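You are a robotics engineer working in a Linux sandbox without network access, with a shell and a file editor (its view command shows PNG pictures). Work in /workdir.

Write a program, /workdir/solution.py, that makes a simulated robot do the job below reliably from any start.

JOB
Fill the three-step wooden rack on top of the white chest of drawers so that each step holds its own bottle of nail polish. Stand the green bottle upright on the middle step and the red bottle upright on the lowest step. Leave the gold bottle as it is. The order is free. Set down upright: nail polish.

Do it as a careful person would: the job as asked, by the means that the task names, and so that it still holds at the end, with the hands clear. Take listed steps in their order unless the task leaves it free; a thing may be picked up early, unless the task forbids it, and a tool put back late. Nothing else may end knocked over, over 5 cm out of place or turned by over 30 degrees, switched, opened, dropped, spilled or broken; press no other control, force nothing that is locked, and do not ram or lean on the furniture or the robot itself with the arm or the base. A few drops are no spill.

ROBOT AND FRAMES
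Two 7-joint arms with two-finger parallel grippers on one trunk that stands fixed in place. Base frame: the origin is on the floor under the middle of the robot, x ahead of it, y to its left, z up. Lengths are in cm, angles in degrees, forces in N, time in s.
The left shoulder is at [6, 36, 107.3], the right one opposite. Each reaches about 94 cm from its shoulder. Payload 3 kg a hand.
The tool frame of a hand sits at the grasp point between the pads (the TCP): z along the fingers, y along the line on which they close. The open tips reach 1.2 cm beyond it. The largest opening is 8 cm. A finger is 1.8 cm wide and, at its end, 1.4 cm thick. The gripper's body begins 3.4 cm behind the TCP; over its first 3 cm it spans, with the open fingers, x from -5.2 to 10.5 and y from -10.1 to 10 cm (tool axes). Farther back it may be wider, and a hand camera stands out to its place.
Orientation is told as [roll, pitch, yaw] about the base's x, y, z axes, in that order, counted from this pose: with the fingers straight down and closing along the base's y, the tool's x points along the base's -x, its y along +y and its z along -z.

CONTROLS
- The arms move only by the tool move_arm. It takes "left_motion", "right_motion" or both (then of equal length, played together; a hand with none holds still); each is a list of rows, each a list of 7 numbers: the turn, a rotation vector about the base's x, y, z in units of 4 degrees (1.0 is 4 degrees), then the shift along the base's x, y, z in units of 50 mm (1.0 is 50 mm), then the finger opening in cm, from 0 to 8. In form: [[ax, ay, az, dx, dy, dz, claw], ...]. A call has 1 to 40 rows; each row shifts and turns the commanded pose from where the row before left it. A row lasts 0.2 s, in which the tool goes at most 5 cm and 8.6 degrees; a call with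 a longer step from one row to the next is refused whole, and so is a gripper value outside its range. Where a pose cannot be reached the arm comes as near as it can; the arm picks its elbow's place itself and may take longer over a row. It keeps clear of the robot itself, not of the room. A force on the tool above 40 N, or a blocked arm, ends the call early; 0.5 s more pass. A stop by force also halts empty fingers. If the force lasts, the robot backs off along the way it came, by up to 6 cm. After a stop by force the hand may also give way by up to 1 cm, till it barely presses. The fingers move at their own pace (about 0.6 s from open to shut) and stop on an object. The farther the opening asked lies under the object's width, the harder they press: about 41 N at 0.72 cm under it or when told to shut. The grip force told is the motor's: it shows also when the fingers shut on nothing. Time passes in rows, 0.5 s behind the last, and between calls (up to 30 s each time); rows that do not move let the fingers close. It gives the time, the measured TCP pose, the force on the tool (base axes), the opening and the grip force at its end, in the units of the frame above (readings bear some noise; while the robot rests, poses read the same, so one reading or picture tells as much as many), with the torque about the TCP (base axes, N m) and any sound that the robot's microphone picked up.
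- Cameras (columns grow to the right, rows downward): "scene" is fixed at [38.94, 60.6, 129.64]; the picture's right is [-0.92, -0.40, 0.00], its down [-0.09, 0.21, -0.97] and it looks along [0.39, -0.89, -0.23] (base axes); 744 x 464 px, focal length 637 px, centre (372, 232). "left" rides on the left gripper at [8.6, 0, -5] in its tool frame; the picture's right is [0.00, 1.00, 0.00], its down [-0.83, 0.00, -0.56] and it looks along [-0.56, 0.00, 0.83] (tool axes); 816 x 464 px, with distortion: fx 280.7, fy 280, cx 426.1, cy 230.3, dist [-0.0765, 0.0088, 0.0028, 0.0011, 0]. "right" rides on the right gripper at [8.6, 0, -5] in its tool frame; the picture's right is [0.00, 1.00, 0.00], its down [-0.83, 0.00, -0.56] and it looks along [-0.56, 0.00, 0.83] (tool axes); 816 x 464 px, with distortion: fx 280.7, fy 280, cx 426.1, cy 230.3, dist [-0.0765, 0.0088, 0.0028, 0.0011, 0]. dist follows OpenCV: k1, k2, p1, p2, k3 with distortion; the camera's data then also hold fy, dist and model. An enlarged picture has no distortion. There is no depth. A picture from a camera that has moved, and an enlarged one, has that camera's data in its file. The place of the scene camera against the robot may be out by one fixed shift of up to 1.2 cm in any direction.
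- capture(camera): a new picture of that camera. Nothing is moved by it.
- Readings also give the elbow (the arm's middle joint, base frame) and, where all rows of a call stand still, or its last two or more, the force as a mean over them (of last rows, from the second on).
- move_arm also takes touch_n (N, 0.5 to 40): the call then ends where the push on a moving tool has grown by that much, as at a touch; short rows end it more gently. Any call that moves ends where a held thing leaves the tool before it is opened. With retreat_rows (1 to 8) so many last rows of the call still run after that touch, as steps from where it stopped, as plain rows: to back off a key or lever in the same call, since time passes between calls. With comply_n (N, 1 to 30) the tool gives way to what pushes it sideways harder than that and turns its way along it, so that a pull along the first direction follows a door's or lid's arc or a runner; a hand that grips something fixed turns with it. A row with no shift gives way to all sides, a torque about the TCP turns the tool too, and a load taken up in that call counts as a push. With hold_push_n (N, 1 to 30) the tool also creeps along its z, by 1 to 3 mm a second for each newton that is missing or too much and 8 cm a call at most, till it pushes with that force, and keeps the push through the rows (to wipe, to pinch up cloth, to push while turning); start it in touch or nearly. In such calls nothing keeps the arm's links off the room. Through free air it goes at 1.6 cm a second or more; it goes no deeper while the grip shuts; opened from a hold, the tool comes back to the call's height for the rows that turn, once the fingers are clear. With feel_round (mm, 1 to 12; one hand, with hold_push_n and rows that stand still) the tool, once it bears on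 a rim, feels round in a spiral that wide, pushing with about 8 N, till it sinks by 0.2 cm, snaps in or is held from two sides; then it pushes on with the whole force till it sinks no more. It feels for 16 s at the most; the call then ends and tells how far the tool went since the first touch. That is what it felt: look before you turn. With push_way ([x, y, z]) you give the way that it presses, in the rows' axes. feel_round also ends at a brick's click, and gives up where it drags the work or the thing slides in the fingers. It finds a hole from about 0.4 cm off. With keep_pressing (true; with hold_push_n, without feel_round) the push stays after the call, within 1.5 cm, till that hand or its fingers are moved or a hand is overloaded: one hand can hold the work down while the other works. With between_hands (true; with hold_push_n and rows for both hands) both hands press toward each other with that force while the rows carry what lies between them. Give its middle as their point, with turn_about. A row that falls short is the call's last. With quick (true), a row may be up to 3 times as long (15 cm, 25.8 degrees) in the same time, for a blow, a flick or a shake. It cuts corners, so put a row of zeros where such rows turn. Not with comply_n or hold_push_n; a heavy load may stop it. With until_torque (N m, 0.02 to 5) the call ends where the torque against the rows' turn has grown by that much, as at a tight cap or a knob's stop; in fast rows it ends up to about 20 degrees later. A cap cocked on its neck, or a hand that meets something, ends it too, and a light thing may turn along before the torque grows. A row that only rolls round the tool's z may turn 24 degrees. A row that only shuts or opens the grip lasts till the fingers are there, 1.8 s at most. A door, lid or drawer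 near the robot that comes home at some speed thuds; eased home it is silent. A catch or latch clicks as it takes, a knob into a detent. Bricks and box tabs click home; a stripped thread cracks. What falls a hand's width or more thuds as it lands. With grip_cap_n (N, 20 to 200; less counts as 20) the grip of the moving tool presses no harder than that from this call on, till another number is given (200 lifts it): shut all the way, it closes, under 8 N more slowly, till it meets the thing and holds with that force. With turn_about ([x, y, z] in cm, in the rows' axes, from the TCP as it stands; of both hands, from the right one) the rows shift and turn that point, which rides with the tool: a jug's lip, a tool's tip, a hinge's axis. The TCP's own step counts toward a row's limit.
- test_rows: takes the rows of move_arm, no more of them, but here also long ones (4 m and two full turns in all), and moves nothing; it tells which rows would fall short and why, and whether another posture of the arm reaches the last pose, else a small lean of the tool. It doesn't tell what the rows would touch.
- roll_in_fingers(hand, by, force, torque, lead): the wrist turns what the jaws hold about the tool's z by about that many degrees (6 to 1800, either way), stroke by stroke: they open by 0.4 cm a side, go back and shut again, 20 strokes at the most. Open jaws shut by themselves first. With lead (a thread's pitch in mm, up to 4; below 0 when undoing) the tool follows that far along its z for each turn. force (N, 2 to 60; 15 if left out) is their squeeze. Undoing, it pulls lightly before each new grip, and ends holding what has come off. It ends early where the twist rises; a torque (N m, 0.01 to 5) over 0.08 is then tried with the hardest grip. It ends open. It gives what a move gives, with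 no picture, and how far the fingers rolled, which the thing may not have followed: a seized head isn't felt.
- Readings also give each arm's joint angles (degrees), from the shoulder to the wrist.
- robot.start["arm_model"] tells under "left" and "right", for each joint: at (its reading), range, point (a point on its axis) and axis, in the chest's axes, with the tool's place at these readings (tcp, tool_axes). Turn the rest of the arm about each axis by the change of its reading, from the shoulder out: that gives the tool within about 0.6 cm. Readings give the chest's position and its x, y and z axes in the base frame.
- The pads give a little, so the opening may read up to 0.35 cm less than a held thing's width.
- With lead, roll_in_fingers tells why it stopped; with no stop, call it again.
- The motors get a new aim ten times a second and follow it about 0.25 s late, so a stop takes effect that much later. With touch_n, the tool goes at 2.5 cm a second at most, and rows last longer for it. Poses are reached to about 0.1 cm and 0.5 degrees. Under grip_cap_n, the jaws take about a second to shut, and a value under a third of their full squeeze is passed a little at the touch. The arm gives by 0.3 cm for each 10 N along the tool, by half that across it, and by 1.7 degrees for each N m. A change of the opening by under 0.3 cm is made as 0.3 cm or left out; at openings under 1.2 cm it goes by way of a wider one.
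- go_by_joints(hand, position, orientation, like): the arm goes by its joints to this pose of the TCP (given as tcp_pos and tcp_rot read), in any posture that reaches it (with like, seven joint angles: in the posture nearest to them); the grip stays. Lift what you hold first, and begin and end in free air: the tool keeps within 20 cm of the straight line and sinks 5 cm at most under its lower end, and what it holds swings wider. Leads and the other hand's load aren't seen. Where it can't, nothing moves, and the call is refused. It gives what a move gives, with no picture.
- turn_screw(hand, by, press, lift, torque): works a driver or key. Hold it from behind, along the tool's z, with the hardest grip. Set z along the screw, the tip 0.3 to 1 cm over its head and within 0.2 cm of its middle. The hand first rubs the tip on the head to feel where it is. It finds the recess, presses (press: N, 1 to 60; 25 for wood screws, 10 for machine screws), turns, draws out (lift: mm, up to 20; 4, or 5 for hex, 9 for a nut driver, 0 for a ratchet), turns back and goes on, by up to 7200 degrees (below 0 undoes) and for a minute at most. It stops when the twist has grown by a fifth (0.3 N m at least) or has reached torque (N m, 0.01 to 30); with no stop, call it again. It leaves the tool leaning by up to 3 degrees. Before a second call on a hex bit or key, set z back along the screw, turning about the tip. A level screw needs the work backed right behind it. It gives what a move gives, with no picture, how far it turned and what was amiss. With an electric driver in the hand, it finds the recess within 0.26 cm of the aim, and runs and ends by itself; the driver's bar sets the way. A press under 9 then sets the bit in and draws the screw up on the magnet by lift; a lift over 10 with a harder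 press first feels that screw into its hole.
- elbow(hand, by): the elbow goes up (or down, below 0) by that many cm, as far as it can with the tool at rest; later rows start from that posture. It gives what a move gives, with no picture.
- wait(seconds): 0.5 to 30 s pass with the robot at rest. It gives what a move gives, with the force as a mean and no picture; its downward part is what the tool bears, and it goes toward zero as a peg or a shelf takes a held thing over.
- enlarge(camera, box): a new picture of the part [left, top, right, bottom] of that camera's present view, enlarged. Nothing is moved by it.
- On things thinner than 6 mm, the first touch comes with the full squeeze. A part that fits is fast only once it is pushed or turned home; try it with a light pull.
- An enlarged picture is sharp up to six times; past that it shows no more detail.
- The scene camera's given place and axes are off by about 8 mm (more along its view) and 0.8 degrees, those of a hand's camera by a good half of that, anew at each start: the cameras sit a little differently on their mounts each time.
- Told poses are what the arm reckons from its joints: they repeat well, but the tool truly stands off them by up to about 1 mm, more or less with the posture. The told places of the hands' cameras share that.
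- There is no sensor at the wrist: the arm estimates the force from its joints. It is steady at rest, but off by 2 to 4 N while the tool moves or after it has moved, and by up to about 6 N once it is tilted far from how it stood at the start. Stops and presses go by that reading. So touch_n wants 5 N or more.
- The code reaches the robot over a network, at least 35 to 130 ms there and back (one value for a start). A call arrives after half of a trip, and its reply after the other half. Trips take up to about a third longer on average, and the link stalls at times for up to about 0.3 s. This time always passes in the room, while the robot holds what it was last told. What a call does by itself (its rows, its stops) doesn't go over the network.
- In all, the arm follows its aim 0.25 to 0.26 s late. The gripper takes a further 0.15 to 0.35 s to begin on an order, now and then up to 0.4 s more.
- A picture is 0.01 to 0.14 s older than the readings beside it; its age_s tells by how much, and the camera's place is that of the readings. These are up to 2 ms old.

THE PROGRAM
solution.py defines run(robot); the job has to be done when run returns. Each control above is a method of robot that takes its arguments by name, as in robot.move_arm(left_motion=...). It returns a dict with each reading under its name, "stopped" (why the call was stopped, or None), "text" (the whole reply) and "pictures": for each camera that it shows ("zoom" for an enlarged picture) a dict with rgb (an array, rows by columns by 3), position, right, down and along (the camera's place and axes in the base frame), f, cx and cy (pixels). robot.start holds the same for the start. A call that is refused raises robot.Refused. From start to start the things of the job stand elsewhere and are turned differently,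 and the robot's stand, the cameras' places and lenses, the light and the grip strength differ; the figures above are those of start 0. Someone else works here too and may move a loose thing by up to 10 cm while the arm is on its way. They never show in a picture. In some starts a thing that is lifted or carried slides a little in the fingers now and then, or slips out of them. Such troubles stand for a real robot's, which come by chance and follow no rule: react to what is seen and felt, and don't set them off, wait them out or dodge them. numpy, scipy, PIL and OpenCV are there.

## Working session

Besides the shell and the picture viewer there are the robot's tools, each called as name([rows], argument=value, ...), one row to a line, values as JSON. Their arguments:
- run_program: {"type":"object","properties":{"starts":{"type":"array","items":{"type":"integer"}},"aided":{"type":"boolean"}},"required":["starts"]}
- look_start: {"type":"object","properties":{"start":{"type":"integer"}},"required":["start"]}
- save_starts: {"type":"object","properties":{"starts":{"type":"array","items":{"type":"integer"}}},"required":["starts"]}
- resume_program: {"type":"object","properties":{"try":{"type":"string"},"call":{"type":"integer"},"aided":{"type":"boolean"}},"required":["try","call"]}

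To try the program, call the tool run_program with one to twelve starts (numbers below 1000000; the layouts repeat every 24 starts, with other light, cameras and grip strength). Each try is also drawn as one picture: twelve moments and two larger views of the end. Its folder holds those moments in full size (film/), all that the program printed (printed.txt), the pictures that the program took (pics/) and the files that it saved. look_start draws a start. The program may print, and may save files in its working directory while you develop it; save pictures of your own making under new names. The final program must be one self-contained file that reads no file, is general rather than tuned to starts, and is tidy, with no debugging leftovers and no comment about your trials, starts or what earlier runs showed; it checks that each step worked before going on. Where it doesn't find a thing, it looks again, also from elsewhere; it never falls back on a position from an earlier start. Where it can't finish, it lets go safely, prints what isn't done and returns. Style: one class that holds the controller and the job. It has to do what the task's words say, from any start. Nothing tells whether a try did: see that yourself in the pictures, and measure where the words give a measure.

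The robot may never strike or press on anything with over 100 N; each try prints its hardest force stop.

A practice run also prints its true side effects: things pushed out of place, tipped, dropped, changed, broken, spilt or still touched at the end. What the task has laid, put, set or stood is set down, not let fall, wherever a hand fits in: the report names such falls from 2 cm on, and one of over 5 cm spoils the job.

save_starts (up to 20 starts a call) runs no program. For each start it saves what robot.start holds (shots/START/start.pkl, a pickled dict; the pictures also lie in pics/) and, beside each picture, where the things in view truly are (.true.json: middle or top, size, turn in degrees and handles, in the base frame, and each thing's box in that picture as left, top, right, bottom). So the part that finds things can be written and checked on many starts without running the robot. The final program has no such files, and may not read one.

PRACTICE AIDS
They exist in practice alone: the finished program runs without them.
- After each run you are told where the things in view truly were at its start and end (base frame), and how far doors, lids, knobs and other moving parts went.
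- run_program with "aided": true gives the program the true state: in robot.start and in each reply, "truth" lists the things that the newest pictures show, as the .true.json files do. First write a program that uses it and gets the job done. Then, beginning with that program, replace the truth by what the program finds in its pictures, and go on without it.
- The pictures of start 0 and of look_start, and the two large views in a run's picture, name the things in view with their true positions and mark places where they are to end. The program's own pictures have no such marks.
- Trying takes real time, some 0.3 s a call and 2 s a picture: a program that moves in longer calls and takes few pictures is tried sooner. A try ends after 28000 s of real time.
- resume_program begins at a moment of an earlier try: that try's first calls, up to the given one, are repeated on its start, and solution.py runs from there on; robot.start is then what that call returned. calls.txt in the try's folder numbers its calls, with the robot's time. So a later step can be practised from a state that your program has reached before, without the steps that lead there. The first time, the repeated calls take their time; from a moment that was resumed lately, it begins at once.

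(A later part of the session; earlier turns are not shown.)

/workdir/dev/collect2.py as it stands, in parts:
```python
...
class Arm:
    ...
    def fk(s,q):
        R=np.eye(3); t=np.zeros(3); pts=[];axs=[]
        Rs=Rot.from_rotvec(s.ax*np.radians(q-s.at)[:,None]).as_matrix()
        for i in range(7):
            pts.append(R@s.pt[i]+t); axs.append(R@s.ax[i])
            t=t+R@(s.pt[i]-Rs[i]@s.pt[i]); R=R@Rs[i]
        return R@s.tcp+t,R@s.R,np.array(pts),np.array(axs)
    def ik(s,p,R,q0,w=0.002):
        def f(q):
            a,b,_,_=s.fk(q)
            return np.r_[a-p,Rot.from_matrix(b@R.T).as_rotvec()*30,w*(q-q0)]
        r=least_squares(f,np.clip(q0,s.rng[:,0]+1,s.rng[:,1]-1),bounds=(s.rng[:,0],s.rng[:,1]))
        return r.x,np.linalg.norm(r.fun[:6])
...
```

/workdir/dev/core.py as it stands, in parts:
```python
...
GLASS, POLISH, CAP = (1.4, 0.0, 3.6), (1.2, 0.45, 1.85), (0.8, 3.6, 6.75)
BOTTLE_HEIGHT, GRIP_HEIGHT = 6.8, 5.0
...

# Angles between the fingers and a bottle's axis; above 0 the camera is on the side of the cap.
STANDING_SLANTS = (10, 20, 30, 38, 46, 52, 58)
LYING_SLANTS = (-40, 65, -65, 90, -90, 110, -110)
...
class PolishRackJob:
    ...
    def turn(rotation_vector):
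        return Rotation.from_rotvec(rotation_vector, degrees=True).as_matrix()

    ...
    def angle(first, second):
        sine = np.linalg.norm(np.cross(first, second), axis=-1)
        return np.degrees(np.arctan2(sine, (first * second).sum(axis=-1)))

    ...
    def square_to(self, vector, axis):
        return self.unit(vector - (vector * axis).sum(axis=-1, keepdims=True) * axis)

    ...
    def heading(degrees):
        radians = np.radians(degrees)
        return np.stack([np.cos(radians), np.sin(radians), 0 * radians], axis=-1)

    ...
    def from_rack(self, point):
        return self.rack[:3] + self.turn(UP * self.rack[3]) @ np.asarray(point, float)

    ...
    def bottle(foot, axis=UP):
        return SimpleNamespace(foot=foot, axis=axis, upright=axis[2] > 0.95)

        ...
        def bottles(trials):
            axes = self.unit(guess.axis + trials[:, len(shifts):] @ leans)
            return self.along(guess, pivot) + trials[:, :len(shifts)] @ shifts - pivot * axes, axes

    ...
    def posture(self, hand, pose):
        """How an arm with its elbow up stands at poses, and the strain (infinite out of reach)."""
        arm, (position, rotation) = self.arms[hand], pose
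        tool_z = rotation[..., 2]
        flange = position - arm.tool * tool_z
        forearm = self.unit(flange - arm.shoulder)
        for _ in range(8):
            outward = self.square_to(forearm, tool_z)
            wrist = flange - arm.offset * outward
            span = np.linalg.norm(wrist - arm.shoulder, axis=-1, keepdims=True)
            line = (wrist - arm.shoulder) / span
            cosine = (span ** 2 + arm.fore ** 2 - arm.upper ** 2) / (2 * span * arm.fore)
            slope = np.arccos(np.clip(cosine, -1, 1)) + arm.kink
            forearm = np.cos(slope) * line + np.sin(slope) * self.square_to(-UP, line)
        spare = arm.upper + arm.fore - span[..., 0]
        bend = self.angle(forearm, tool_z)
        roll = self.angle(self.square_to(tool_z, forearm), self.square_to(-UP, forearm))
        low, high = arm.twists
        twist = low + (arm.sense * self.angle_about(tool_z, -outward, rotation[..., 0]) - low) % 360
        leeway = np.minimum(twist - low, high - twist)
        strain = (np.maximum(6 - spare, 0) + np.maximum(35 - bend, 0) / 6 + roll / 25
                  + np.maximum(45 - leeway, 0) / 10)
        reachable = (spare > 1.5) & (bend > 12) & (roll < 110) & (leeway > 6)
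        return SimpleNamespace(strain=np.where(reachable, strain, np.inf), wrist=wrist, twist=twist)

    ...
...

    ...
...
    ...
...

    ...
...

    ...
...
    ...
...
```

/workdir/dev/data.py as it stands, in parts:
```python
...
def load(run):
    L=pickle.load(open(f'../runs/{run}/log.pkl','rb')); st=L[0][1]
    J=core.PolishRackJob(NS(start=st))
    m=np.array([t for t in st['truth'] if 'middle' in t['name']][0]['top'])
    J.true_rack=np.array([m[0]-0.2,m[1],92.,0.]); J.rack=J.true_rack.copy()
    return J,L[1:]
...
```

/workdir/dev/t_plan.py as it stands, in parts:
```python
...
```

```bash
        count = max(np.linalg.norm(goal - start) / step, np.hypot(np.linalg.norm(swing), roll) / turn_step)
        return [(start + share * (goal - start), self.turn(share * swing) @ begin @ self.turn(share * roll * Z))
                for share in np.linspace(0, 1, int(count) + 2)[1:]]

    def play(self, rows, **options):
        """Plays rows of turn and shift on the working hand; tells whether they ran to their end."""
        rows = [[*map(float, row), self.opening] for row in rows]
        for first in range(0, len(rows), 40):
            self.reading = self.robot.move_arm(**{f"{self.hand}_motion": rows[first:first + 40]}, **options)
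            if self.reading["stopped"]:
                return False
        return True

    def move(self, pose, step=3.0, **options):
        """Moves the tool straight to a pose; tells whether it got there unhindered."""
        for _ in range(2):
            poses = [self.pose(), *self.between(self.hand, self.pose(), pose, step, 2 * step)]
            rows = [[*Rotation.from_matrix(end @ begin.T).as_rotvec(degrees=True) / 4, *(goal - start) / 5]
                    for (start, begin), (goal, end) in zip(poses, poses[1:])]
            if not self.play(rows, **options):
                return False
            if np.linalg.norm(self.pose()[0] - pose[0]) < 0.3:
                return True
        return False

    def shift(self, offset, **options):
        position, rotation = self.pose()
        return self.move((position + offset, rotation), **options)

    def set_fingers(self, opening):
        self.opening = opening
        self.play(np.zeros((4, 6)))

    def rise(self):
        """Takes the empty hand up to where it may swing freely."""
        missing = self.rack[2] + TRAVEL_HEIGHT - self.pose()[0][2]
        if missing > 1:
            self.shift(missing * UP - 0.15 * missing * self.pose()[1][:, 2] * [1, 1, 0])

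    def swing_to(self, hand, pose):
        """Takes a hand to a pose in free air, with the elbow up; tells whether it got there."""
        arm, posture = self.arms[hand], self.posture(hand, pose)
        azimuth = self.angle_about(UP, X, (posture.wrist - arm.shoulder) * [1, 1, 0])
        like = [float(arm.sense * azimuth), 15.0, 0.0, 105.0, 0.0, 45.0, float(posture.twist)]
        orientation = Rotation.from_matrix(pose[1] @ FINGERS_DOWN).as_euler("xyz", degrees=True)
        try:
            self.reading = self.robot.go_by_joints(hand=hand, position=pose[0].tolist(),
                                                   orientation=orientation.tolist(), like=like)
        except self.robot.Refused:
            return False
        return np.linalg.norm(self.pose(hand)[0] - pose[0]) < 1.5

    def use(self, hand):
        """Makes a hand the working one and parks the other before its own shoulder."""
        if hand != self.hand:
            if self.hand:
                self.rise()
            other = HANDS[1 - HANDS.index(hand)]
            self.swing_to(other, (self.arms[other].shoulder + [40, 0, 21], FINGERS_DOWN))
            self.hand, self.opening = hand, 8.0

    def facing(self, position, tilt, aside=0.0):
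        """A pose of the working hand with its camera up, tilted away from the shoulder."""
        azimuth = self.angle_about(UP, X, (position - self.arms[self.hand].shoulder) * [1, 1, 0])
        return position, self.turn(UP * (0.6 * azimuth + aside + 180)) @ self.turn(Y * tilt) @ FINGERS_DOWN

    # ------------------------------------------------------------------ planning

    def grips(self, bottle):
        """The ways to hold a bottle: across its cap or, when it lies, from end to end."""
        depth = 0.0 if bottle.upright else 0.45
        for slant in STANDING_SLANTS if bottle.upright else LYING_SLANTS:
            axis = self.turn(-slant * Y) @ -Z
            yield SimpleNamespace(name=slant, axis=axis, foot=depth * self.square_to(Z, axis) - GRIP_HEIGHT * axis,
                                  width=2 * CAP[0], opening=3.6)
        for sign in () if bottle.upright else (1, -1):
            yield SimpleNamespace(name=sign, axis=sign * Y, foot=depth * Z - sign * BOTTLE_HEIGHT / 2 * Y,
                                  width=BOTTLE_HEIGHT, opening=8.0)

    def holding(self, grip, bottle, direction):
        """The poses that hold a bottle in a grip, with the fingers coming in along directions."""
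        rotation = self.frame(bottle.axis, direction) @ self.frame(grip.axis, Z).T
        return bottle.foot - rotation @ grip.foot, rotation

    def held_at(self, grip, pose):
        return self.bottle(pose[0] + pose[1] @ grip.foot, pose[1] @ grip.axis)

    @staticmethod
    def hovering(pose):
        return pose[0] - 3.0 * pose[1][:, 2] + 3.0 * UP, pose[1]

    def distances(self, points):
        """How far points are from the chest, the walls, the rack and the other bottles."""
        local = self.to_rack(points)
        gaps = [local[:, 2], ROOM_BEHIND - local[:, 0], ROOM_ASIDE - np.abs(local[:, 1])]
        blocks = [(LANE_X[2] - GLASS[0], RACK_HALF_DEPTH, LEVEL_Z[2] + BOTTLE_HEIGHT)]
        for level in range(3):
            front = level * STEP_DEPTH - RACK_HALF_DEPTH
            blocks += [(front, RACK_HALF_DEPTH, LEVEL_Z[level]), (front, front + LIP_DEPTH, LEVEL_Z[level] + LIP_HEIGHT)]
        for front, back, top in blocks:
            nearest = np.clip(local, (front, -RACK_HALF_LENGTH, 0), (back, RACK_HALF_LENGTH, top))
            gaps.append(np.linalg.norm(local - nearest, axis=1))
        for other in self.other_bottles():
            heights = np.clip((points - other.foot) @ other.axis, 0, BOTTLE_HEIGHT - GLASS[0])
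            gaps.append(np.linalg.norm(points - self.along(other, heights[:, None]), axis=1) - GLASS[0] - 0.6)
        return np.min(gaps, axis=0)

    def other_bottles(self):
        return [bottle for colour, bottle in self.bottles.items() if colour != self.colour]

    def room(self, hand, pose, opening):
        """The least room round a hand at a pose, beyond a margin that grows from the fingertips."""
        finger = self.finger_points + opening / 2 * Y
        points = np.vstack([self.hand_points, finger, finger * [1, -1, 1]])
        margins = 0.15 + 0.08 * np.linalg.norm(points * [1, 0.5, 1], axis=1)
        wrist_room = self.distances(self.posture(hand, pose).wrist[None])[0] - WRIST_RADIUS - 0.8
        return min((self.distances(pose[0] + points @ pose[1].T) - margins).min(), wrist_room)

    def stances(self, hand, grip, targets, most):
        """The best few ways for a hand to stand at one of some (bottle, cost) pairs with a grip."""
        options = []
        for bottle, cost in targets:
            leans = np.outer(np.arange(-45, 46, 15), bottle.axis)
            directions = self.heading(np.arange(0, 360, 5)) if bottle.upright else self.turn(leans) @ -UP
            positions, rotations = self.holding(grip, bottle, directions)
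            strains = self.posture(hand, (positions, rotations)).strain
            options += [SimpleNamespace(cost=cost + strains[i], bottle=bottle, direction=directions[i],
                                        pose=(positions[i], rotations[i])) for i in np.flatnonzero(strains < np.inf)]
        clear = []
        for option in sorted(options, key=lambda option: option.cost)[:150]:
            room = self.room(hand, option.pose, grip.opening)
            if room > 0 and self.room(hand, self.hovering(option.pose), grip.opening) > 0:
                option.cost += 3 * max(0.6 - room, 0)
                clear.append(option)
            if len(clear) == most:
                break
        return clear

    def stairs(self, start, goal):
        """Places for an upright bottle's foot from start to goal, close above the chest and the steps."""
        first, last = self.level_under(start), self.level_under(goal)
        (x, y, _), (goal_x, goal_y, _) = self.to_rack(start), self.to_rack(goal)
        corners = [(x, y, LEVEL_Z[first])]
        if first == CHEST and x > LANE_X[CHEST]:
            corners.append((LANE_X[CHEST], y, 0.0))
        for level in range(first, last, 1 if last > first else -1):
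            following = level + (1 if last > first else -1)
            height = LEVEL_Z[max(level, following)]
            corners += [(LANE_X[level], goal_y, LEVEL_Z[level]), (LANE_X[level], goal_y, height),
                        (LANE_X[following], goal_y, height)]
        corners.append((goal_x, goal_y, corners[-1][2]))
        corners.append((goal_x, goal_y, LEVEL_Z[last]))
        feet = [self.from_rack(corner) + CARRY_GAP * UP for corner in corners]
        return [foot for foot, following in zip(feet, feet[1:]) if np.linalg.norm(following - foot) > 0.8] + feet[-1:]

    def way(self, hand, grip, pose, place):
        """The poses that carry the bottle from a pose to just above its place."""
        bottle, end = self.held_at(grip, pose), self.holding(grip, place.bottle, place.direction)
        if bottle.upright and place.bottle.upright:
            feet = self.stairs(bottle.foot, place.bottle.foot)
            directions = [pose[1][:, 2]] + [place.direction] * (len(feet) - 1)
            corners = [self.holding(grip, self.bottle(foot), direction) for foot, direction in zip(feet, directions)]
        else:
            height = max(pose[0][2], end[0][2]) + 2.5
            raised, above = (np.append(position[:2], height) for position in (pose[0], end[0]))
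            corners = [(raised, pose[1]), (above, pose[1]), (above, end[1]), (end[0] + CARRY_GAP * UP, end[1])]
        return corners[:1] + [stop for first, second in zip(corners, corners[1:])
                              for stop in self.between(hand, first, second, 6.0, 50.0)]

    def is_free(self, hand, grip, way):
        """Whether the arm can follow a way without the hand or the bottle touching anything."""
        rim = GLASS[0] * self.heading(np.arange(0, 360, 30)) @ self.frame(grip.axis, Z)[:, [1, 2, 0]].T
        glass = np.vstack([self.along(grip, height) + rim for height in GLASS[1:]])
        poses = [pose for first, second in zip(way, way[1:]) for pose in self.between(hand, first, second, 1.5, 10.0)]
        postures = [self.posture(hand, pose) for pose in [way[0], *poses]]
        return (all(posture.strain < np.inf for posture in postures)
                and np.all(np.abs(np.diff([posture.twist for posture in postures])) < 45)
                and all(self.room(hand, (position, rotation), grip.width) > 0
                        and self.distances(position + glass @ rotation.T).min() > 0.3 for position, rotation in poses))

    def spots(self, places, cost, axis=UP):
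        """(bottle, cost) pairs for places (x, y) on the rack or chest that keep off the other bottles."""
        for x, y in places:
            ground = self.ground_under(self.from_rack((x, y, 0)))
            apart = min((np.linalg.norm((self.along(other, 2.5) - ground)[:2]) for other in self.other_bottles()),
                        default=np.inf)
            foot = ground if axis[2] > 0.95 else ground + GLASS[0] * UP - BOTTLE_HEIGHT / 2 * axis
            if apart > 4.5:
                yield self.bottle(foot, axis), cost(x, y) + 0.4 * max(9 - apart, 0)

    def targets(self, hand, purpose):
        """Where a bottle may go: to its step, upright onto the chest, or lying within easy reach."""
        x, y, _ = self.to_rack(self.bottles[self.colour].foot)
        if purpose == "goal":
            places = product([LANE_X[GOALS[self.colour]]], np.arange(-11, 12, 1.0))
            return list(self.spots(places, lambda _, goal_y: 0.2 * abs(goal_y) + 0.1 * abs(goal_y - y)))
        places = product(np.linspace(LANE_X[CHEST] - 2, self.firm_x, 3), np.arange(-10, 11, 4.0))
        homeward = self.square_to(self.arms[hand].shoulder - self.rack[:3], UP)
        axes = [UP] if purpose == "stand" else [self.turn(UP * turn) @ homeward for turn in (-40, 0, 40)]
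        return [spot for place, axis in product(places, axes)
                for spot in self.spots([place], lambda a, b: 0.15 * np.hypot(a - x, b - y), axis)]

    def plan(self):
        """The easiest transfer that brings the bottle onto its step or nearer to that, if any."""
        bottle = self.bottles[self.colour]
        for purpose in ("goal", "stand") if bottle.upright else ("stand", "lay"):
            plans = []
            for hand in HANDS:
                targets = self.targets(hand, purpose)
                for grip in self.grips(bottle):
                    picks = self.stances(hand, grip, [(bottle, 0.0)], 6)
                    places = self.stances(hand, grip, targets, 12) if picks else []
                    cost = 6 * (hand != self.hand) + 5 * self.setbacks[hand, grip.name] + 0.04 * abs(grip.name - 30)
                    plans += [SimpleNamespace(hand=hand, grip=grip, pick=pick, place=place,
                                              cost=cost + pick.cost + place.cost)
                              for pick, place in product(picks, places)]
            for plan in islice(sorted(plans, key=lambda plan: plan.cost), 300):
                if self.is_free(plan.hand, plan.grip, self.way(plan.hand, plan.grip, plan.pick.pose, plan.place)):
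                    return plan
        return None

    # ------------------------------------------------------------------ the job

    def locate_rack(self):
        """Finds the rack roughly, in the first pictures or else by looking round with a hand."""
        for camera in ("scene", *HANDS):
            if self.find_rack(self.view(self.robot.start["pictures"][camera], camera) if camera == "scene"
                              else self.look(camera)):
                return True
        for hand, aside in product(HANDS, (0, 30, -30)):
            self.use(hand)
            self.swing_to(hand, self.facing(self.arms[hand].shoulder * [1, 0.5, 1] + [52, 0, 21], 50, aside))
            if self.find_rack(self.look()):
                return True
        return False

    def survey(self):
        """Looks at the rack and the bottles, from more places if need be; tells if the rack is seen."""
        expected, self.bottles, rack_seen = self.bottles, {}, False
        self.rise()
        for x, y, tilt in VIEWPOINTS:
            sense = self.arms[self.hand].sense
            if not self.swing_to(self.hand, self.facing(self.from_rack((x, sense * y, SURVEY_HEIGHT)), tilt)):
                continue
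            if self.width() < 7.5:
                self.set_fingers(8.0)
            if not self.arms[self.hand].calibrated:
                self.calibrate()
            rack_seen = rack_seen or self.find_rack(self.look())
            if not rack_seen:
                continue
            views = [self.look(at=self.from_rack(spot), radius=12) for spot in ((-1, 0, 5), (-19, 0, 0))]
            for colour in GOALS.keys() - self.bottles.keys():
                bottle = self.find_bottle(views, colour, [expected[colour]] if colour in expected else [])
                if bottle:
                    self.bottles[colour] = bottle
                    if bottle.upright and not expected:
                        self.firm_x = min(self.firm_x, self.to_rack(bottle.foot)[0])
            if len(self.bottles) == len(GOALS):
                break
        return rack_seen

    def is_placed(self, colour):
        bottle = self.bottles.get(colour)
        return (bottle is not None and bottle.upright and self.level_under(bottle.foot) == GOALS[colour]
                and abs(self.to_rack(bottle.foot)[2] - LEVEL_Z[GOALS[colour]]) < 0.8)

    def reach_for(self, plan):
        """Brings the open fingers round the bottle, looking at it on the way; None if it has moved."""
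        bottle, grip, direction = plan.pick.bottle, plan.grip, plan.pick.direction
        position, rotation = self.hovering(plan.pick.pose)
        if not self.swing_to(self.hand, (np.append(position[:2], self.rack[2] + TRAVEL_HEIGHT), rotation)):
            self.setbacks[self.hand, grip.name] += 1
            return None
        self.opening = grip.opening
        for near in (False, True):
            seen, match = self.refit_resting(self.look(at=self.along(bottle, 3.4), radius=6), self.colour, bottle)
            if match < BOTTLE_SEEN or np.linalg.norm(self.along(seen, 3.4) - self.along(bottle, 3.4)) > 1.5:
                return None
            bottle = self.bottles[self.colour] = seen
            pose = self.holding(grip, bottle, direction)
            if not (self.move(pose, 1.5, touch_n=10) if near else self.move(self.hovering(pose))):
                self.setbacks[self.hand, grip.name] += 1
                return None
        seen = self.see_between_fingers(bottle)
        if seen and np.linalg.norm((self.along(seen, GRIP_HEIGHT) - self.along(bottle, GRIP_HEIGHT))[:2]) < 0.8:
            return bottle
        return None

    def grasp(self, grip, bottle):
        """Shuts the fingers on the bottle; tells whether they hold it as planned."""
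        self.set_fingers(0.0)
        seen = abs(self.width() - grip.width) < 0.4 and self.see_between_fingers(bottle)
        if not seen or np.linalg.norm(seen.foot - bottle.foot) > 1.2:
            self.setbacks[self.hand, grip.name] += 1
            return False
        self.rack[2] += seen.foot[2] - bottle.foot[2]
        self.note_grip(grip, self.bottle(seen.foot, UP if bottle.upright else seen.axis))
        return True

    def note_grip(self, grip, bottle):
        position, rotation = self.pose()
        self.held = SimpleNamespace(foot=(bottle.foot - position) @ rotation, axis=bottle.axis @ rotation,
                                    width=self.width(), opening=grip.opening)

    def check_grip(self):
        """Looks at the carried bottle and notes how it hangs; tells whether the grip is as it was."""
        if self.width() < 0.8:
            self.held = None
            return False
        expected = self.held_at(self.held, self.pose())
        seen = self.see_between_fingers(expected)
        if seen is None:
            return False
        unchanged = np.linalg.norm(seen.foot - expected.foot) < 0.45 and self.angle(seen.axis, expected.axis) < 6
        if not unchanged:
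            self.note_grip(self.held, seen)
        return unchanged

    def carry(self, place):
        """Carries the bottle to just above its place; tells whether all went as planned."""
        spot, rack_confirmed = self.to_rack(place.bottle.foot), self.level_under(place.bottle.foot) == CHEST
        correction = np.zeros(3)
        for position, rotation in self.way(self.hand, self.held, self.pose(), place):
            if not rack_confirmed and self.level_under(self.held_at(self.held, (position, rotation)).foot) != CHEST:
                rack_confirmed = self.confirm_rack()
                if not rack_confirmed:
                    return False
                correction = (self.from_rack(spot) - place.bottle.foot) * [1, 1, 0]
            arrived = self.move((position + correction, rotation), 1.5)
            if not (self.check_grip() and arrived):
                return False
        return True

    def lower(self):
        """Lowers the bottle till it touches; tells whether it rests on the level beneath it."""
        for touch in (5, 8):
            self.shift(-min(self.foot_gap() + 1.0, 12.0) * UP, step=0.3, touch_n=touch)
            if self.width() < 0.8 or self.foot_gap() < 0.4:
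                return True
        return False

    def foot_gap(self):
        """The height of the held bottle above the level beneath it."""
        bottle = self.held_at(self.held, self.pose())
        glass = self.along(bottle, GLASS[2] / 2)
        lowest = min(bottle.foot[2], self.along(bottle, GLASS[2])[2]) - GLASS[0] * np.hypot(*bottle.axis[:2])
        return lowest - self.ground_under(glass)[2]

    def set_down(self):
        """Sets the bottle down by touch, a little aside if it meets a lip, and lets go."""
        inward = self.turn(UP * self.rack[3]) @ X
        for offset in (0.6, -1.2, 0.6):
            if self.lower():
                break
            self.shift(0.8 * UP + offset * inward, step=1.0)
        else:
            self.lower()
        self.let_go(self.held.opening)

    def let_go(self, opening):
        """Opens the fingers and backs off."""
        if self.held:
            self.bottles[self.colour] = self.resting(self.held_at(self.held, self.pose()))
        self.set_fingers(opening)
        self.held = None
        self.move(self.hovering(self.pose()), 1.5)

    def resting(self, bottle):
        """A bottle as it would stand or lie on the level beneath it."""
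        ground = self.ground_under(bottle.foot)
        if bottle.axis[2] > 0.7:
            return self.bottle(ground)
        return self.bottle(ground + GLASS[0] * UP, self.square_to(bottle.axis, UP))

    def bring_over_firm_ground(self):
        """Levels a bottle that has slid in the fingers, just above the nearest place that bears it."""
        self.shift(max(CARRY_GAP - self.foot_gap(), 0.0) * UP, step=1.0)
        self.check_grip()
        if self.held is None:
            return
        position, rotation = self.pose()
        bottle = self.resting(self.held_at(self.held, (position, rotation)))
        x, y, _ = self.to_rack(bottle.foot)
        level = self.level_under(bottle.foot)
        x = LANE_X[level] if level != CHEST else min(x, LANE_X[CHEST])
        if bottle.upright:
            bottle.foot = self.from_rack((x, y, LEVEL_Z[level]))
        goal, end = self.holding(self.held, bottle, rotation[:, 2])
        self.move((np.append(goal[:2], max(goal[2] + CARRY_GAP, position[2])), end), 1.0)
        self.check_grip()

    def transfer(self, plan):
        """Takes the bottle and sets it down at its planned place or, after trouble, close by."""
        bottle = self.reach_for(plan)
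        if bottle and self.grasp(plan.grip, bottle):
            if not self.carry(plan.place) and self.held:
                self.bring_over_firm_ground()
        if self.held:
            self.set_down()
        elif self.pose()[0][2] < self.rack[2] + TRAVEL_HEIGHT - 2:
            self.let_go(plan.grip.opening)

    def work(self):
        """Surveys and transfers in turn, till the last survey shows both bottles on their steps."""
        if not self.locate_rack():
            return
        self.use(self.hand or HANDS[0])
        for attempt in range(MOST_ATTEMPTS + 1):
            if not self.survey() or attempt == MOST_ATTEMPTS:
                return
            for self.colour in [colour for colour in GOALS if colour in self.bottles and not self.is_placed(colour)]:
                plan = self.plan()
                if plan:
                    break
            else:
                return
            if plan.hand == self.hand:
                self.transfer(plan)
            else:
                self.use(plan.hand)

    def run(self):
        try:
            self.work()
        except self.robot.Refused as refusal:
            print(f"The robot refused a call: {refusal}")
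            if self.held:
                self.set_down()
                self.rise()
        for colour, level in GOALS.items():
            state = "stands" if self.is_placed(colour) else "is NOT seen standing"
            print(f"The {colour} bottle {state} on the {LEVEL_NAMES[level]} step.")


def run(robot):
    PolishRackJob(robot).run()
'''
# single view versions
i=s.index('    def bottle_match'); j=s.index('    def fit_bottle')
s=s[:i]+'''    def bottle_match(self, view, colour, feet, axes, reach):
        """How well bottles with these feet and axes match the dark cap and the coloured polish."""
        sweep, rungs = np.linspace(-1, 1, 15), np.linspace(0, 1, 7)[1:-1]
        eye_height = ((view.eye - feet) * axes).sum(axis=1, keepdims=True)
        aside = view.eye - feet - eye_height * axes
        frame = self.frame(axes, aside).transpose(0, 2, 1)

        def points(radius, angles, heights):
            angles, heights = np.broadcast_arrays(angles + 0 * eye_height, heights)
            return feet[:, None] + np.stack([heights, radius * np.cos(angles), radius * np.sin(angles)], -1) @ frame

        def outline(radius, low, high):
            edge = np.arccos(radius / np.maximum(np.linalg.norm(aside, axis=1, keepdims=True), radius))
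            near, far = edge * sweep, np.pi + (np.pi - edge) * sweep
            return np.hstack([points(radius, np.where(eye_height > low, near, -far), low),
                              points(radius, edge, low + (high - low) * rungs),
                              points(radius, np.where(eye_height > high, far, -near), high),
                              points(radius, -edge, high + (low - high) * rungs)])

        top = points(CAP[0], np.linspace(0, 2 * np.pi, 32, endpoint=False), CAP[2])
        return (0.4 * self.contrast(view, "dark", outline(*CAP), reach)
                + 0.25 * self.contrast(view, "dark", top, reach)
                + 0.35 * self.contrast(view, colour, outline(*POLISH), max(reach, 0.12)))

'''+s[j:]
rep('def fit_bottle(self, views, colour','def fit_bottle(self, view, colour')
rep('best matches the views, and','best matches a view, and')
rep('return self.bottle_match(views, colour, *bottles','return self.bottle_match(view, colour, *bottles')
open('core.py','w').write(s)
E
cat > t_plan.py <<'E'
import pickle,numpy as np,time,sys
from types import SimpleNamespace as NS
import core
from kin import Arm
np.set_printoptions(precision=1,suppress=True,linewidth=200)
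st=pickle.load(open('../shots/0/start.pkl','rb'))
J=core.PolishRackJob(NS(start=st)); J.hand='right'
A={h:Arm(st,h) for h in core.HANDS}
def show(p):
    if p is None: return 'NONE'
    o=f'{p.hand} grip {p.grip.name} cost {p.cost:.1f} to {J.to_rack(p.place.bottle.foot)} {"" if p.place.bottle.upright else "LAY"}'
    for s in (p.pick,p.place):
        po=J.posture(p.hand,s.pose); a=J.arms[p.hand]
        az=J.angle_about(core.UP,core.X,(po.wrist-a.shoulder)*[1,1,0])
        if '-q' in sys.argv:
            q,e=A[p.hand].ik(*s.pose,np.array([a.sense*az,15,0,105,0,45,po.twist])); o+=f'\n      q {q} e {e:.2f} wristerr {A[p.hand].fk(q)[2][4]-po.wrist}'
        o+=f' | head {np.degrees(np.arctan2(s.direction[1],s.direction[0])):.0f} tw {po.twist:.0f} str {po.strain:.1f} room {J.room(p.hand,s.pose,p.grip.opening):.2f}'
    return o
if __name__=='__main__':
  for x,y in ((84.4,-15),(84.4,-2),(90,-2),(90,-15),(95.4,-12),(96,-2),(97,3)):
    J.rack=np.array([x,y,92,0.]); J.firm_x=-20; J.hand='right'
    J.bottles={'green':J.bottle(J.from_rack((-20,-10,0))),'red':J.bottle(J.from_rack((-20,10,0)))}
    for c in core.GOALS:
        J.colour=c; t=time.time(); p=J.plan(); print(x,y,c,show(p),f'{time.time()-t:.1f}s')
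        if p: J.bottles[c]=p.place.bottle; J.hand=p.hand
E
python3 t_plan.py -q
```

```text
84.4 -15 green right grip 30 cost 1.9 to [0.2 0.  4.7] 
      q [10.5 33.1  0.1 83.6  0.2 93.3  0.5] e 0.00 wristerr [ 0. -0. -0.] | head -170 tw 1 str 0.0 room 3.16
      q [  19.3   38.5   -4.6   80.4   -9.7   32.6 -156.8] e 0.00 wristerr [-0.1  0.4 -0.1] | head 0 tw -154 str 0.9 room 0.61 1.1s
84.4 -15 red right grip 30 cost 4.8 to [-4.8 10.   1.2] 
      q [ 40.2  39.6  -8.4  75.2 -16.2  86.8 -43.3] e 0.00 wristerr [-0.2  0.3 -0.1] | head -100 tw -41 str 0.8 room 3.16
      q [  30.7   39.1   -8.3   83.8  -17.8   32.4 -136.5] e 0.00 wristerr [-0.4  0.5 -0.2] | head -5 tw -132 str 1.2 room 0.36 1.5s
84.4 -2 green right grip 30 cost 2.9 to [ 0.2 -8.   4.7] 
      q [15.1 38.8  4.7 74.8  9.  94.  22.9] e 0.00 wristerr [ 0.1 -0.2 -0. ] | head 175 tw 21 str 0.5 room 3.16
      q [  23.3   41.9   -5.5   74.5  -10.6   35.8 -152.8] e 0.00 wristerr [-0.2  0.4 -0.1] | head 0 tw -150 str 0.6 room 0.61 0.7s
84.4 -2 red right grip 30 cost 3.5 to [-4.8  1.   1.2] 
      q [21.6 41.1 12.1 76.2 23.9 67.5 75.9] e 0.00 wristerr [ 0.1 -0.5 -0.3] | head 125 tw 72 str 1.3 room 3.16
      q [  32.5   42.2   -7.7   78.9  -15.4   33.4 -141.1] e 0.00 wristerr [-0.4  0.5 -0.2] | head 0 tw -137 str 1.0 room 0.55 1.2s
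90 -2 green right grip 38 cost 7.7 to [  0.2 -10.    4.7] 
      q [ 39.3  40.5 -13.4  77.3 -26.3  80.3 -58.6] e 0.00 wristerr [-0.3  0.4 -0.3] | head -85 tw -55 str 1.4 room 3.14
      q [  21.2   51.2   -7.1   62.3  -11.2   30.9 -153.8] e 0.00 wristerr [-0.2  0.5 -0.2] | head 0 tw -150 str 4.0 room 0.65 0.6s
90 -2 red right grip 30 cost 6.4 to [-4.8 -2.   1.2] 
      q [  45.2   37.4  -10.4   87.3  -23.9   35.6 -119.8] e 0.00 wristerr [-0.5  0.4 -0.3] | head -5 tw -115 str 1.3 room 3.16
      q [  26.4   50.5   -5.4   64.9   -8.8   36.5 -155.2] e 0.00 wristerr [-0.2  0.4 -0.1] | head 5 tw -152 str 2.7 room 0.36 0.8s
90 -15 green right grip 30 cost 4.9 to [ 0.2 -7.   4.7] 
      q [-1.2 39.   7.4 75.6 14.3 89.2 37.3] e 0.00 wristerr [-0.  -0.3 -0.1] | head 145 tw 35 str 0.7 room 3.16
      q [  11.9   47.6   -3.    65.    -5.    38.  -166.4] e 0.00 wristerr [-0.1  0.2 -0. ] | head 0 tw -165 str 2.5 room 0.61 0.6s
90 -15 red right grip 30 cost 3.7 to [-4.8  4.   1.2] 
      q [10.6 40.8 11.5 75.6 22.3 73.7 66.7] e 0.00 wristerr [ 0.  -0.5 -0.2] | head 125 tw 63 str 1.2 room 3.16
      q [  22.4   44.7   -5.6   75.   -10.5   32.4 -153.1] e 0.00 wristerr [-0.2  0.4 -0.1] | head 0 tw -150 str 1.0 room 0.55 1.0s
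95.4 -12 green right grip 46 cost 11.2 to [ 0.2 -9.   4.7] 
      q [ 34.7  42.  -17.6  78.8 -34.9  73.7 -65.5] e 0.00 wristerr [-0.4  0.4 -0.5] | head -80 tw -61 str 1.8 room 3.10
      q [  14.9   59.4   -9.2   51.7  -12.1   25.5 -152.8] e 0.00 wristerr [-0.2  0.7 -0.3] | head -5 tw -148 str 6.8 room 0.57 1.0s
95.4 -12 red right grip 30 cost 7.5 to [-4.8 -1.   1.2] 
      q [  36.2   36.3  -10.    89.6  -23.5   33.  -123.3] e 0.00 wristerr [-0.5  0.5 -0.3] | head -10 tw -119 str 1.3 room 3.16
      q [  18.8   57.6   -4.8   52.3   -6.7   41.6 -158.9] e 0.00 wristerr [-0.1  0.3 -0.1] | head 0 tw -157 str 4.8 room 0.55 0.5s
96 -2 green right grip 10 cost 1.1 to [-20. -10.   0.] 
      q [  20.2   34.5   -1.    86.5   -2.5   49.3 -164.1] e 0.00 wristerr [-0.   0.1 -0. ] | head 5 tw -164 str 0.1 room 3.32
      q [  20.2   34.5   -1.    86.5   -2.5   49.3 -164.1] e 0.00 wristerr [-0.   0.1 -0. ] | head 5 tw -164 str 0.1 room 3.32 0.9s
96 -2 red right grip 38 cost 10.7 to [-4.8 -6.   1.2] 
      q [  44.8   46.1  -14.5   76.1  -27.1   32.4 -118. ] e 0.00 wristerr [-0.7  0.5 -0.6] | head -5 tw -111 str 1.7 room 3.14
      q [  22.1   60.3   -6.2   51.3   -8.2   32.  -158.7] e 0.00 wristerr [-0.2  0.4 -0.1] | head 5 tw -156 str 5.5 room 0.43 0.7s
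97 3 green right grip 20 cost 1.0 to [-20. -10.   0.] 
      q [  24.6   35.5   -2.2   88.5   -5.2   36.6 -163.4] e 0.00 wristerr [-0.1  0.2 -0. ] | head 10 tw -162 str 0.3 room 3.22
      q [  24.6   35.5   -2.2   88.5   -5.2   36.6 -163.4] e 0.00 wristerr [-0.1  0.2 -0. ] | head 10 tw -162 str 0.3 room 3.22 0.9s
97 3 red left grip 38 cost 15.3 to [-4.8 10.   1.2] 
      q [-1.2 43.6 15.8 74.9 30.1 65.6 77. ] e 0.00 wristerr [-0.1  0.5 -0.4] | head -100 tw 73 str 1.7 room 3.14
      q [  19.5   58.7   -6.9   54.2   -9.6   31.2 -155.6] e 0.00 wristerr [-0.2 -0.5 -0.2] | head 0 tw -152 str 5.3 room 0.65 0.5s
```

```bash
cd /workdir; python3 summ.py 2>/dev/null | grep middle | awk '{print $5,$6}' | tr '\n' ' '; cd dev; python3 - <<'E'
from t_plan import *
import glob
for f in sorted(glob.glob('../runs/00[34]*/log.pkl')):
    L=pickle.load(open(f,'rb'))
    for t,r in L[1:]:
        if t in('down',): h=r['hand']; s=r['state']; print(f[8:18],h,s[h+'_tcp_pos'],s[h+'_tcp_rot'],s[h+'_joint angles'])
J.rack=np.array([96,-2,92,0.]); J.bottles={'green':J.bottle(J.from_rack((-20,-10,0))),'red':J.bottle(J.from_rack((-20,10,0)))}; J.colour='green'
for g in J.grips(J.bottles['green']):
    if g.name<40: continue
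    for hd in (0,10,20):
        p=J.holding(g,J.bottle(J.from_rack((0.2,-11,4.7))),J.heading(np.float64(hd))); po=J.posture('right',p)
        q,e=A['right'].ik(*p,np.array([20,50,0,60,0,30,-160.]))
        print(g.name,hd,po.strain,71.94-np.linalg.norm(po.wrist-J.arms['right'].shoulder),round(J.room('right',p,3.6),2),q,round(e,2))
E
```

```text
(92.7, -10.0, (87.2, -15.0, (85.6, -10.0, (90.2, -1.9, (84.6, -10.0, (84.8, -5.0, (84.8, -15.0, (90.2, -13.3, (95.4, -5.0, (86.4, -5.0, (92.9, -15.0, (92.2, -10.0, 003_start1 right [87.17, -21.94, 102.08] [-0.1, 45.0, -165.1] [142.6, -64.0, -112.3, 81.9, -85.9, 33.5, -143.4]
003_start1 right [82.18, -10.98, 98.61] [0.2, 45.0, -164.5] [150.6, -60.1, -116.9, 87.8, -95.4, 33.2, -124.5]
003_start3 right [90.21, -8.75, 102.91] [0.2, 45.0, -165.0] [4.8, 52.6, 19.7, 64.1, -34.9, 22.3, -156.9]
003_start3 left [85.15, 2.06, 98.67] [-0.1, 45.1, 164.9] [15.6, 49.0, 8.6, 74.0, -37.6, 14.9, -143.6]
003_start5 right [84.82, -11.92, 102.13] [-0.2, 44.8, -165.1] [-5.7, 42.0, 25.9, 85.1, -49.2, 15.0, -144.5]
003_start5 left [79.78, -0.99, 98.55] [-0.5, 44.9, 164.8] [15.5, 42.6, 11.5, 83.6, -54.2, 15.2, -126.0]
003_start8 right [95.48, -12.03, 103.53] [-0.2, 44.9, -165.4] [13.3, 71.5, 5.8, 27.1, -6.9, 36.6, -177.9]
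003_start8 left [90.37, -1.0, 98.58] [0.1, 45.1, 164.9] [22.2, 67.7, 4.0, 40.8, -18.7, 27.6, -159.9]
004_start2 right [85.59, -17.01, 101.99] [-0.2, 45.0, -165.2] [-31.4, 57.5, 60.5, 83.7, -82.6, 29.8, -137.1]
004_start2 left [80.57, -5.96, 98.68] [-0.4, 45.1, 164.6] [22.6, 47.9, 8.0, 74.1, -46.8, 18.7, -130.1]
004_start3 right [90.28, -8.87, 102.04] [0.2, 44.9, -164.9] [5.1, 53.2, 19.0, 64.2, -34.5, 21.5, -157.1]
004_start3 left [85.2, 2.08, 98.63] [-0.1, 44.8, 164.7] [14.6, 49.2, 10.0, 73.5, -38.4, 15.7, -143.8]
004_start6 right [84.78, -22.08, 102.18] [-0.1, 45.0, -164.8] [139.0, -60.5, -112.4, 88.4, -86.8, 31.6, -139.9]
004_start8 right [95.39, -11.87, 103.56] [-0.1, 44.9, -165.2] [13.2, 69.4, 5.9, 30.9, -7.2, 34.9, -177.7]
004_start8 left [90.33, -1.03, 98.61] [-0.2, 44.8, 164.7] [22.5, 67.6, 3.5, 40.7, -18.3, 28.2, -160.0]
46 0 inf -0.5342515326149169 0.75 [  19.6   73.6  -15.1   26.8   -0.9   35.9 -158.4] 0.49
46 10 inf -0.23201442684272422 0.42 [  15.8   73.3   -4.3   26.9   -0.8   33.8 -173.2] 0.22
46 20 inf -0.25447432428551053 0.03 [  12.1   73.4    6.5   26.9    0.    34.  -188.7] 0.24
52 0 inf 0.20852930191709618 0.86 [  20.3   69.5  -14.2   37.1   -8.2   24.6 -152.8] 0.0
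52 10 inf 0.527468258875814 0.42 [  15.6   67.4   -3.1   40.9   -5.    20.  -170.3] 0.0
52 20 inf 0.4990765162723534 0.11 [  10.    67.8    9.7   40.7   -1.9   20.2 -189.2] 0.0
58 0 inf 0.5049312717348045 0.92 [  23.3   68.   -20.7   44.2   -8.3   14.4 -147.8] 0.0
58 10 inf 0.928512500758714 0.47 [  16.4   66.5   -5.2   46.    -6.2    9.9 -167.6] 0.0
58 20 inf 0.8678046917983266 0.08 [   8.    67.1   13.4   45.9   -5.2   10.2 -188.9] 0.0
```

```bash
cd /workdir/dev; cat > ed.py <<'E'
class Ed:
    def __init__(s,f='core.py'): s.f=f; s.t=open(f).read()
    def __call__(s,a,b):
        assert s.t.count(a)==1,(s.t.count(a),a); s.t=s.t.replace(a,b); open(s.f,'w').write(s.t)
    def between(s,a,b,new):
        i=s.t.index(a); j=s.t.index(b,i); s.t=s.t[:i]+new+s.t[j:]; open(s.f,'w').write(s.t)
E
python3 - <<'E'
from ed import Ed
e=Ed()
e('''# Angles between the fingers and a bottle's axis; above 0 the camera is on the side of the cap.
STANDING_SLANTS = (10, 20, 30, 38, 46, 52, 58)''','''# Angles between the fingers and a bottle's axis, best first; above 0 the camera is at the cap's side.
STANDING_SLANTS = (30, 38, 22, 46, 52, 12, 58)''')
e('''(np.maximum(6 - spare, 0) + np.maximum(35''','''(3 * np.maximum(2.5 - spare, 0) + np.maximum(35''')
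e('(spare > 1.5) & (bend > 12)','(spare > 0.25) & (bend > 10)')
e.between('    def grips','    def holding','''    def grips(self, bottle):
        """The ways to hold a bottle, best first: across its cap or, when it lies, from end to end."""
        depth = 0.0 if bottle.upright else 0.45
        for slant in STANDING_SLANTS if bottle.upright else LYING_SLANTS:
            axis = self.turn(-slant * Y) @ -Z
            yield SimpleNamespace(foot=depth * self.square_to(Z, axis) - GRIP_HEIGHT * axis, axis=axis,
                                  width=2 * CAP[0], opening=3.6)
        for axis in () if bottle.upright else (Y, -Y):
            yield SimpleNamespace(foot=depth * Z - BOTTLE_HEIGHT / 2 * axis, axis=axis,
                                  width=BOTTLE_HEIGHT, opening=8.0)

''')
e('''            strains = self.posture(hand, (positions, rotations)).strain
''','''            strains = self.posture(hand, (positions, rotations)).strain
            strains += 0.02 * self.angle(directions, bottle.foot - self.arms[hand].shoulder)
''')
e('lambda _, goal_y: 0.2 * abs(goal_y) + 0.1 * abs(goal_y - y)','lambda _, goal_y: 0.025 * goal_y ** 2 + 0.15 * abs(goal_y - y)')
e('''                for grip in self.grips(bottle):
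''','''                for rank, grip in enumerate(self.grips(bottle)):
''')
e('''                    cost = 6 * (hand != self.hand) + 5 * self.setbacks[hand, grip.name] + 0.04 * abs(grip.name - 30)
                    plans += [SimpleNamespace(hand=hand, grip=grip, pick=pick, place=place,
                                              cost=cost + pick.cost + place.cost)
''','''                    cost = 6 * (hand != self.hand) + 5 * self.setbacks[hand, rank] + 0.3 * rank
                    plans += [SimpleNamespace(hand=hand, rank=rank, grip=grip, pick=pick, place=place,
                                              cost=cost + pick.cost + place.cost)
''')
e.t=e.t.replace('self.setbacks[self.hand, grip.name]','self.setbacks[plan.hand, plan.rank]')
e('''    def grasp(self, grip, bottle):
        """Shuts the fingers on the bottle; tells whether they hold it as planned."""
''','''    def grasp(self, plan, bottle):
        """Shuts the fingers on the bottle; tells whether they hold it as planned."""
        grip = plan.grip
''')
e('self.grasp(plan.grip, bottle)','self.grasp(plan, bottle)')
E
sed -i 's/p.grip.name/p.rank/; s/(96,-2),(97,3)/(95.2,-5),(96,-2),(96,1)/' t_plan.py; python3 t_plan.py
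```

```text
84.4 -15 green right grip 0 cost 5.6 to [ 0.2 -2.   4.7]  | head -45 tw -86 str 1.8 room 3.16 | head 0 tw -156 str 1.1 room 0.61 2.5s
84.4 -15 red right grip 0 cost 7.2 to [-4.8  6.   1.2]  | head -20 tw -97 str 1.7 room 3.16 | head -5 tw -135 str 1.8 room 0.36 1.1s
84.4 -2 green right grip 0 cost 5.7 to [ 0.2 -3.   4.7]  | head -30 tw -91 str 1.8 room 3.16 | head 5 tw -154 str 0.6 room 0.36 1.7s
84.4 -2 red right grip 0 cost 5.4 to [-4.8  5.   1.2]  | head -5 tw -108 str 1.5 room 3.16 | head 0 tw -135 str 0.9 room 0.55 1.2s
90 -2 green right grip 1 cost 6.8 to [ 0.2 -7.   4.7]  | head -30 tw -84 str 2.2 room 3.14 | head 0 tw -148 str 1.2 room 0.65 0.6s
90 -2 red right grip 0 cost 5.1 to [-4.8  0.   1.2]  | head 0 tw -121 str 1.4 room 3.16 | head 0 tw -144 str 0.7 room 0.55 0.8s
90 -15 green right grip 0 cost 4.7 to [ 0.2 -4.   4.7]  | head -40 tw -94 str 1.7 room 3.16 | head 0 tw -162 str 0.4 room 0.61 0.6s
90 -15 red right grip 0 cost 5.3 to [-4.8  5.   1.2]  | head -20 tw -103 str 1.6 room 3.16 | head 0 tw -149 str 0.9 room 0.55 1.1s
95.4 -12 green right grip 3 cost 11.4 to [  0.2 -10.    4.7]  | head -65 tw -66 str 2.1 room 2.14 | head 0 tw -159 str 4.1 room 0.75 0.4s
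95.4 -12 red right grip 0 cost 5.9 to [-4.8 -4.   1.2]  | head -10 tw -119 str 1.3 room 3.16 | head 0 tw -159 str 0.4 room 0.55 0.6s
95.2 -5 green right grip 3 cost 13.7 to [  0.2 -10.    4.7]  | head 15 tw -7 str 3.1 room 3.15 | head 5 tw -162 str 6.7 room 0.57 0.4s
95.2 -5 red right grip 1 cost 8.0 to [-4.8 -3.   1.2]  | head -10 tw -105 str 1.8 room 3.14 | head 10 tw -163 str 1.5 room 0.27 0.8s
96 -2 green right grip 4 cost 17.6 to [  0.2 -11.    4.7]  | head -60 tw -65 str 2.2 room 1.22 | head 5 tw -156 str 9.2 room 0.66 0.7s
96 -2 red right grip 3 cost 11.3 to [-4.8 -4.   1.2]  | head -10 tw -95 str 2.3 room 3.15 | head 10 tw -155 str 3.8 room 0.42 0.9s
96 1 green right grip 5 cost 2.7 to [-20. -10.   0.]  | head 5 tw -161 str 0.2 room 3.30 | head 5 tw -161 str 0.2 room 3.30 3.4s
96 1 red right grip 1 cost 12.5 to [-4.8 -7.   1.2]  | head 0 tw -117 str 1.5 room 3.14 | head 10 tw -163 str 4.9 room 0.27 1.6s
```

```bash
cd /workdir/dev; python3 - <<'E'
from t_plan import *
import glob
for f in sorted(glob.glob('../runs/00[34]*/log.pkl')):
    L=pickle.load(open(f,'rb'))
    for t,r in L[1:]:
        if t in('survey','survey2','held') and r['hand']=='right': h=r['hand']; s=r['state']; print(f[8:18],t,s[h+'_tcp_pos'],s[h+'_tcp_rot'],s[h+'_joint angles'],s[h+'_elbow'])
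for p in ([64.4,-25],[64.4,-5],[70,-20],[75,-15],[75,5]):
    o=''
    for t in (12,22,30,38,46,52):
        pose=J.facing(np.array([*p,97.]),t)
        from scipy.optimize import least_squares
        from scipy.spatial.transform import Rotation as Rot
        def f(q):
            a,b,_,_=A['right'].fk(q); return np.r_[a-pose[0],Rot.from_matrix(b@pose[1].T).as_rotvec()*30,0.01*q[4]]
        q=least_squares(f,[10,20,0,100,0,20,-170.]).x
        o+=f' | {t}: q3 {q[2]:.0f} q6 {q[5]:.0f}'
    print(p,o)
E
```

```text
003_start1 survey [63.15, -20.01, 118.73] [0.1, 45.1, -165.1] [19.8, -12.3, -4.4, 133.4, -4.9, 13.8, -175.5] [7.52, -36.1, 139.88]
003_start1 survey2 [68.22, -12.01, 112.65] [0.1, 54.7, -149.8] [120.2, -40.8, -96.0, 117.4, -90.9, 17.0, -127.2] [23.8, -50.3, 130.69]
003_start1 held [67.01, -25.01, 97.41] [-0.2, 45.1, -165.1] [113.8, -44.5, -106.5, 125.1, -110.2, 21.8, -108.1] [22.88, -54.63, 128.21]
003_start1 held [67.04, -5.03, 97.45] [-0.4, 45.4, -165.1] [144.9, -44.3, -112.7, 114.4, -107.4, 34.4, -95.1] [30.3, -43.8, 127.71]
003_start3 survey [66.17, -6.87, 118.72] [0.2, 45.0, -164.9] [17.5, 0.6, 7.7, 117.5, -23.6, 18.9, -150.4] [13.79, -32.42, 138.8]
003_start3 survey2 [71.25, 1.12, 112.68] [-0.6, 54.8, -150.5] [18.4, 18.8, 9.2, 108.9, -21.4, -2.4, -162.4] [22.6, -29.09, 134.62]
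003_start3 held [69.94, -11.81, 97.55] [-0.1, 45.0, -165.0] [36.1, 24.4, -25.1, 116.6, -62.6, -9.8, -112.0] [24.11, -27.1, 132.99]
003_start5 survey [60.8, -9.93, 118.72] [-0.4, 45.0, -165.3] [17.8, -9.9, 6.6, 129.8, -20.4, 16.4, -152.7] [8.19, -34.29, 139.81]
003_start5 survey2 [65.83, -2.13, 112.68] [0.6, 54.7, -149.7] [19.4, 9.1, 5.4, 121.8, -31.2, -6.4, -152.8] [18.12, -30.91, 137.2]
003_start5 held [64.58, -14.95, 97.43] [0.5, 44.9, -164.8] [4.5, 15.9, 7.6, 119.2, -113.1, -0.5, -70.8] [22.4, -33.59, 135.42]
003_start8 survey [71.36, -10.01, 118.74] [0.0, 45.1, -165.0] [20.9, 6.4, 0.4, 111.1, -14.5, 18.1, -161.7] [16.91, -31.79, 137.79]
003_start8 survey2 [76.45, -1.98, 112.65] [0.0, 54.8, -149.9] [11.5, 24.4, 15.4, 101.8, -5.5, 0.0, -182.2] [25.49, -29.79, 132.79]
003_start8 held [75.14, -15.03, 97.38] [0.1, 44.8, -165.3] [21.3, 27.3, -7.0, 115.5, -14.2, -7.8, -163.4] [26.7, -29.01, 131.61]
004_start2 survey [61.58, -14.98, 118.7] [0.3, 45.0, -164.8] [17.2, -12.1, 2.8, 132.9, -12.9, 14.7, -163.8] [7.3, -35.2, 139.89]
004_start2 survey2 [66.61, -7.0, 112.76] [0.1, 54.9, -149.8] [-12.0, 8.0, 42.4, 125.9, 24.3, -7.5, -208.6] [17.42, -32.71, 137.7]
004_start2 held [65.41, -20.1, 97.36] [0.1, 45.1, -164.7] [-55.8, 33.1, 66.8, 125.1, -111.2, 16.7, -95.3] [23.49, -48.29, 131.98]
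004_start3 survey [66.2, -6.93, 118.72] [0.0, 45.0, -165.1] [17.5, 0.7, 7.7, 117.5, -23.5, 18.7, -150.4] [13.79, -32.38, 138.79]
004_start3 survey2 [71.18, 1.09, 112.66] [-0.3, 54.8, -150.4] [19.3, 18.7, 8.2, 109.0, -22.2, -2.4, -161.4] [22.49, -28.97, 134.57]
004_start3 held [70.1, -11.91, 97.4] [0.3, 44.9, -164.6] [35.9, 24.7, -25.1, 116.4, -62.3, -9.8, -112.6] [24.19, -27.11, 132.89]
004_start6 survey [60.8, -20.0, 118.71] [0.1, 45.0, -165.0] [17.7, -16.2, -1.7, 137.3, -4.9, 14.0, -174.8] [5.19, -36.5, 139.9]
004_start6 survey2 [65.78, -11.96, 112.64] [0.3, 55.0, -149.6] [115.9, -36.1, -93.7, 121.4, -92.1, 13.6, -122.6] [21.7, -49.51, 132.49]
004_start6 held [64.64, -25.03, 97.49] [0.2, 45.3, -164.9] [110.4, -41.2, -104.3, 129.1, -113.0, 20.7, -103.3] [21.31, -54.2, 129.69]
004_start6 held [64.66, -5.01, 97.38] [-0.1, 45.3, -165.3] [144.2, -39.8, -112.6, 118.3, -107.3, 33.3, -91.0] [28.8, -43.11, 129.51]
004_start8 survey [71.36, -10.01, 118.74] [0.0, 45.1, -165.0] [20.9, 6.4, 0.4, 111.1, -14.5, 18.1, -161.7] [16.91, -31.79, 137.79]
004_start8 survey2 [76.43, -1.98, 112.69] [0.1, 54.6, -149.9] [11.4, 24.3, 15.4, 101.7, -5.8, 0.5, -182.0] [25.39, -29.79, 132.79]
004_start8 held [75.21, -15.05, 97.47] [-0.3, 44.9, -165.0] [19.0, 27.3, -4.7, 115.3, -14.6, -7.8, -164.2] [26.8, -29.49, 131.61]
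[64.4, -25]  | 12: q3 -5 q6 33 | 22: q3 -12 q6 18 | 30: q3 -18 q6 5 | 38: q3 -22 q6 -8 | 46: q3 -24 q6 -21 | 52: q3 -25 q6 -30
[64.4, -5]  | 12: q3 -7 q6 38 | 22: q3 -15 q6 23 | 30: q3 -22 q6 11 | 38: q3 -29 q6 -2 | 46: q3 -35 q6 -14 | 52: q3 -39 q6 -23
[70, -20]  | 12: q3 -4 q6 37 | 22: q3 -8 q6 22 | 30: q3 -12 q6 10 | 38: q3 -16 q6 -3 | 46: q3 -19 q6 -15 | 52: q3 -22 q6 -25
[75, -15]  | 12: q3 -3 q6 43 | 22: q3 -6 q6 28 | 30: q3 -10 q6 15 | 38: q3 -13 q6 3 | 46: q3 -17 q6 -10 | 52: q3 -21 q6 -18
[75, 5]  | 12: q3 -4 q6 56 | 22: q3 -8 q6 38 | 30: q3 -12 q6 25 | 38: q3 -16 q6 13 | 46: q3 -22 q6 1 | 52: q3 -27 q6 -7
```

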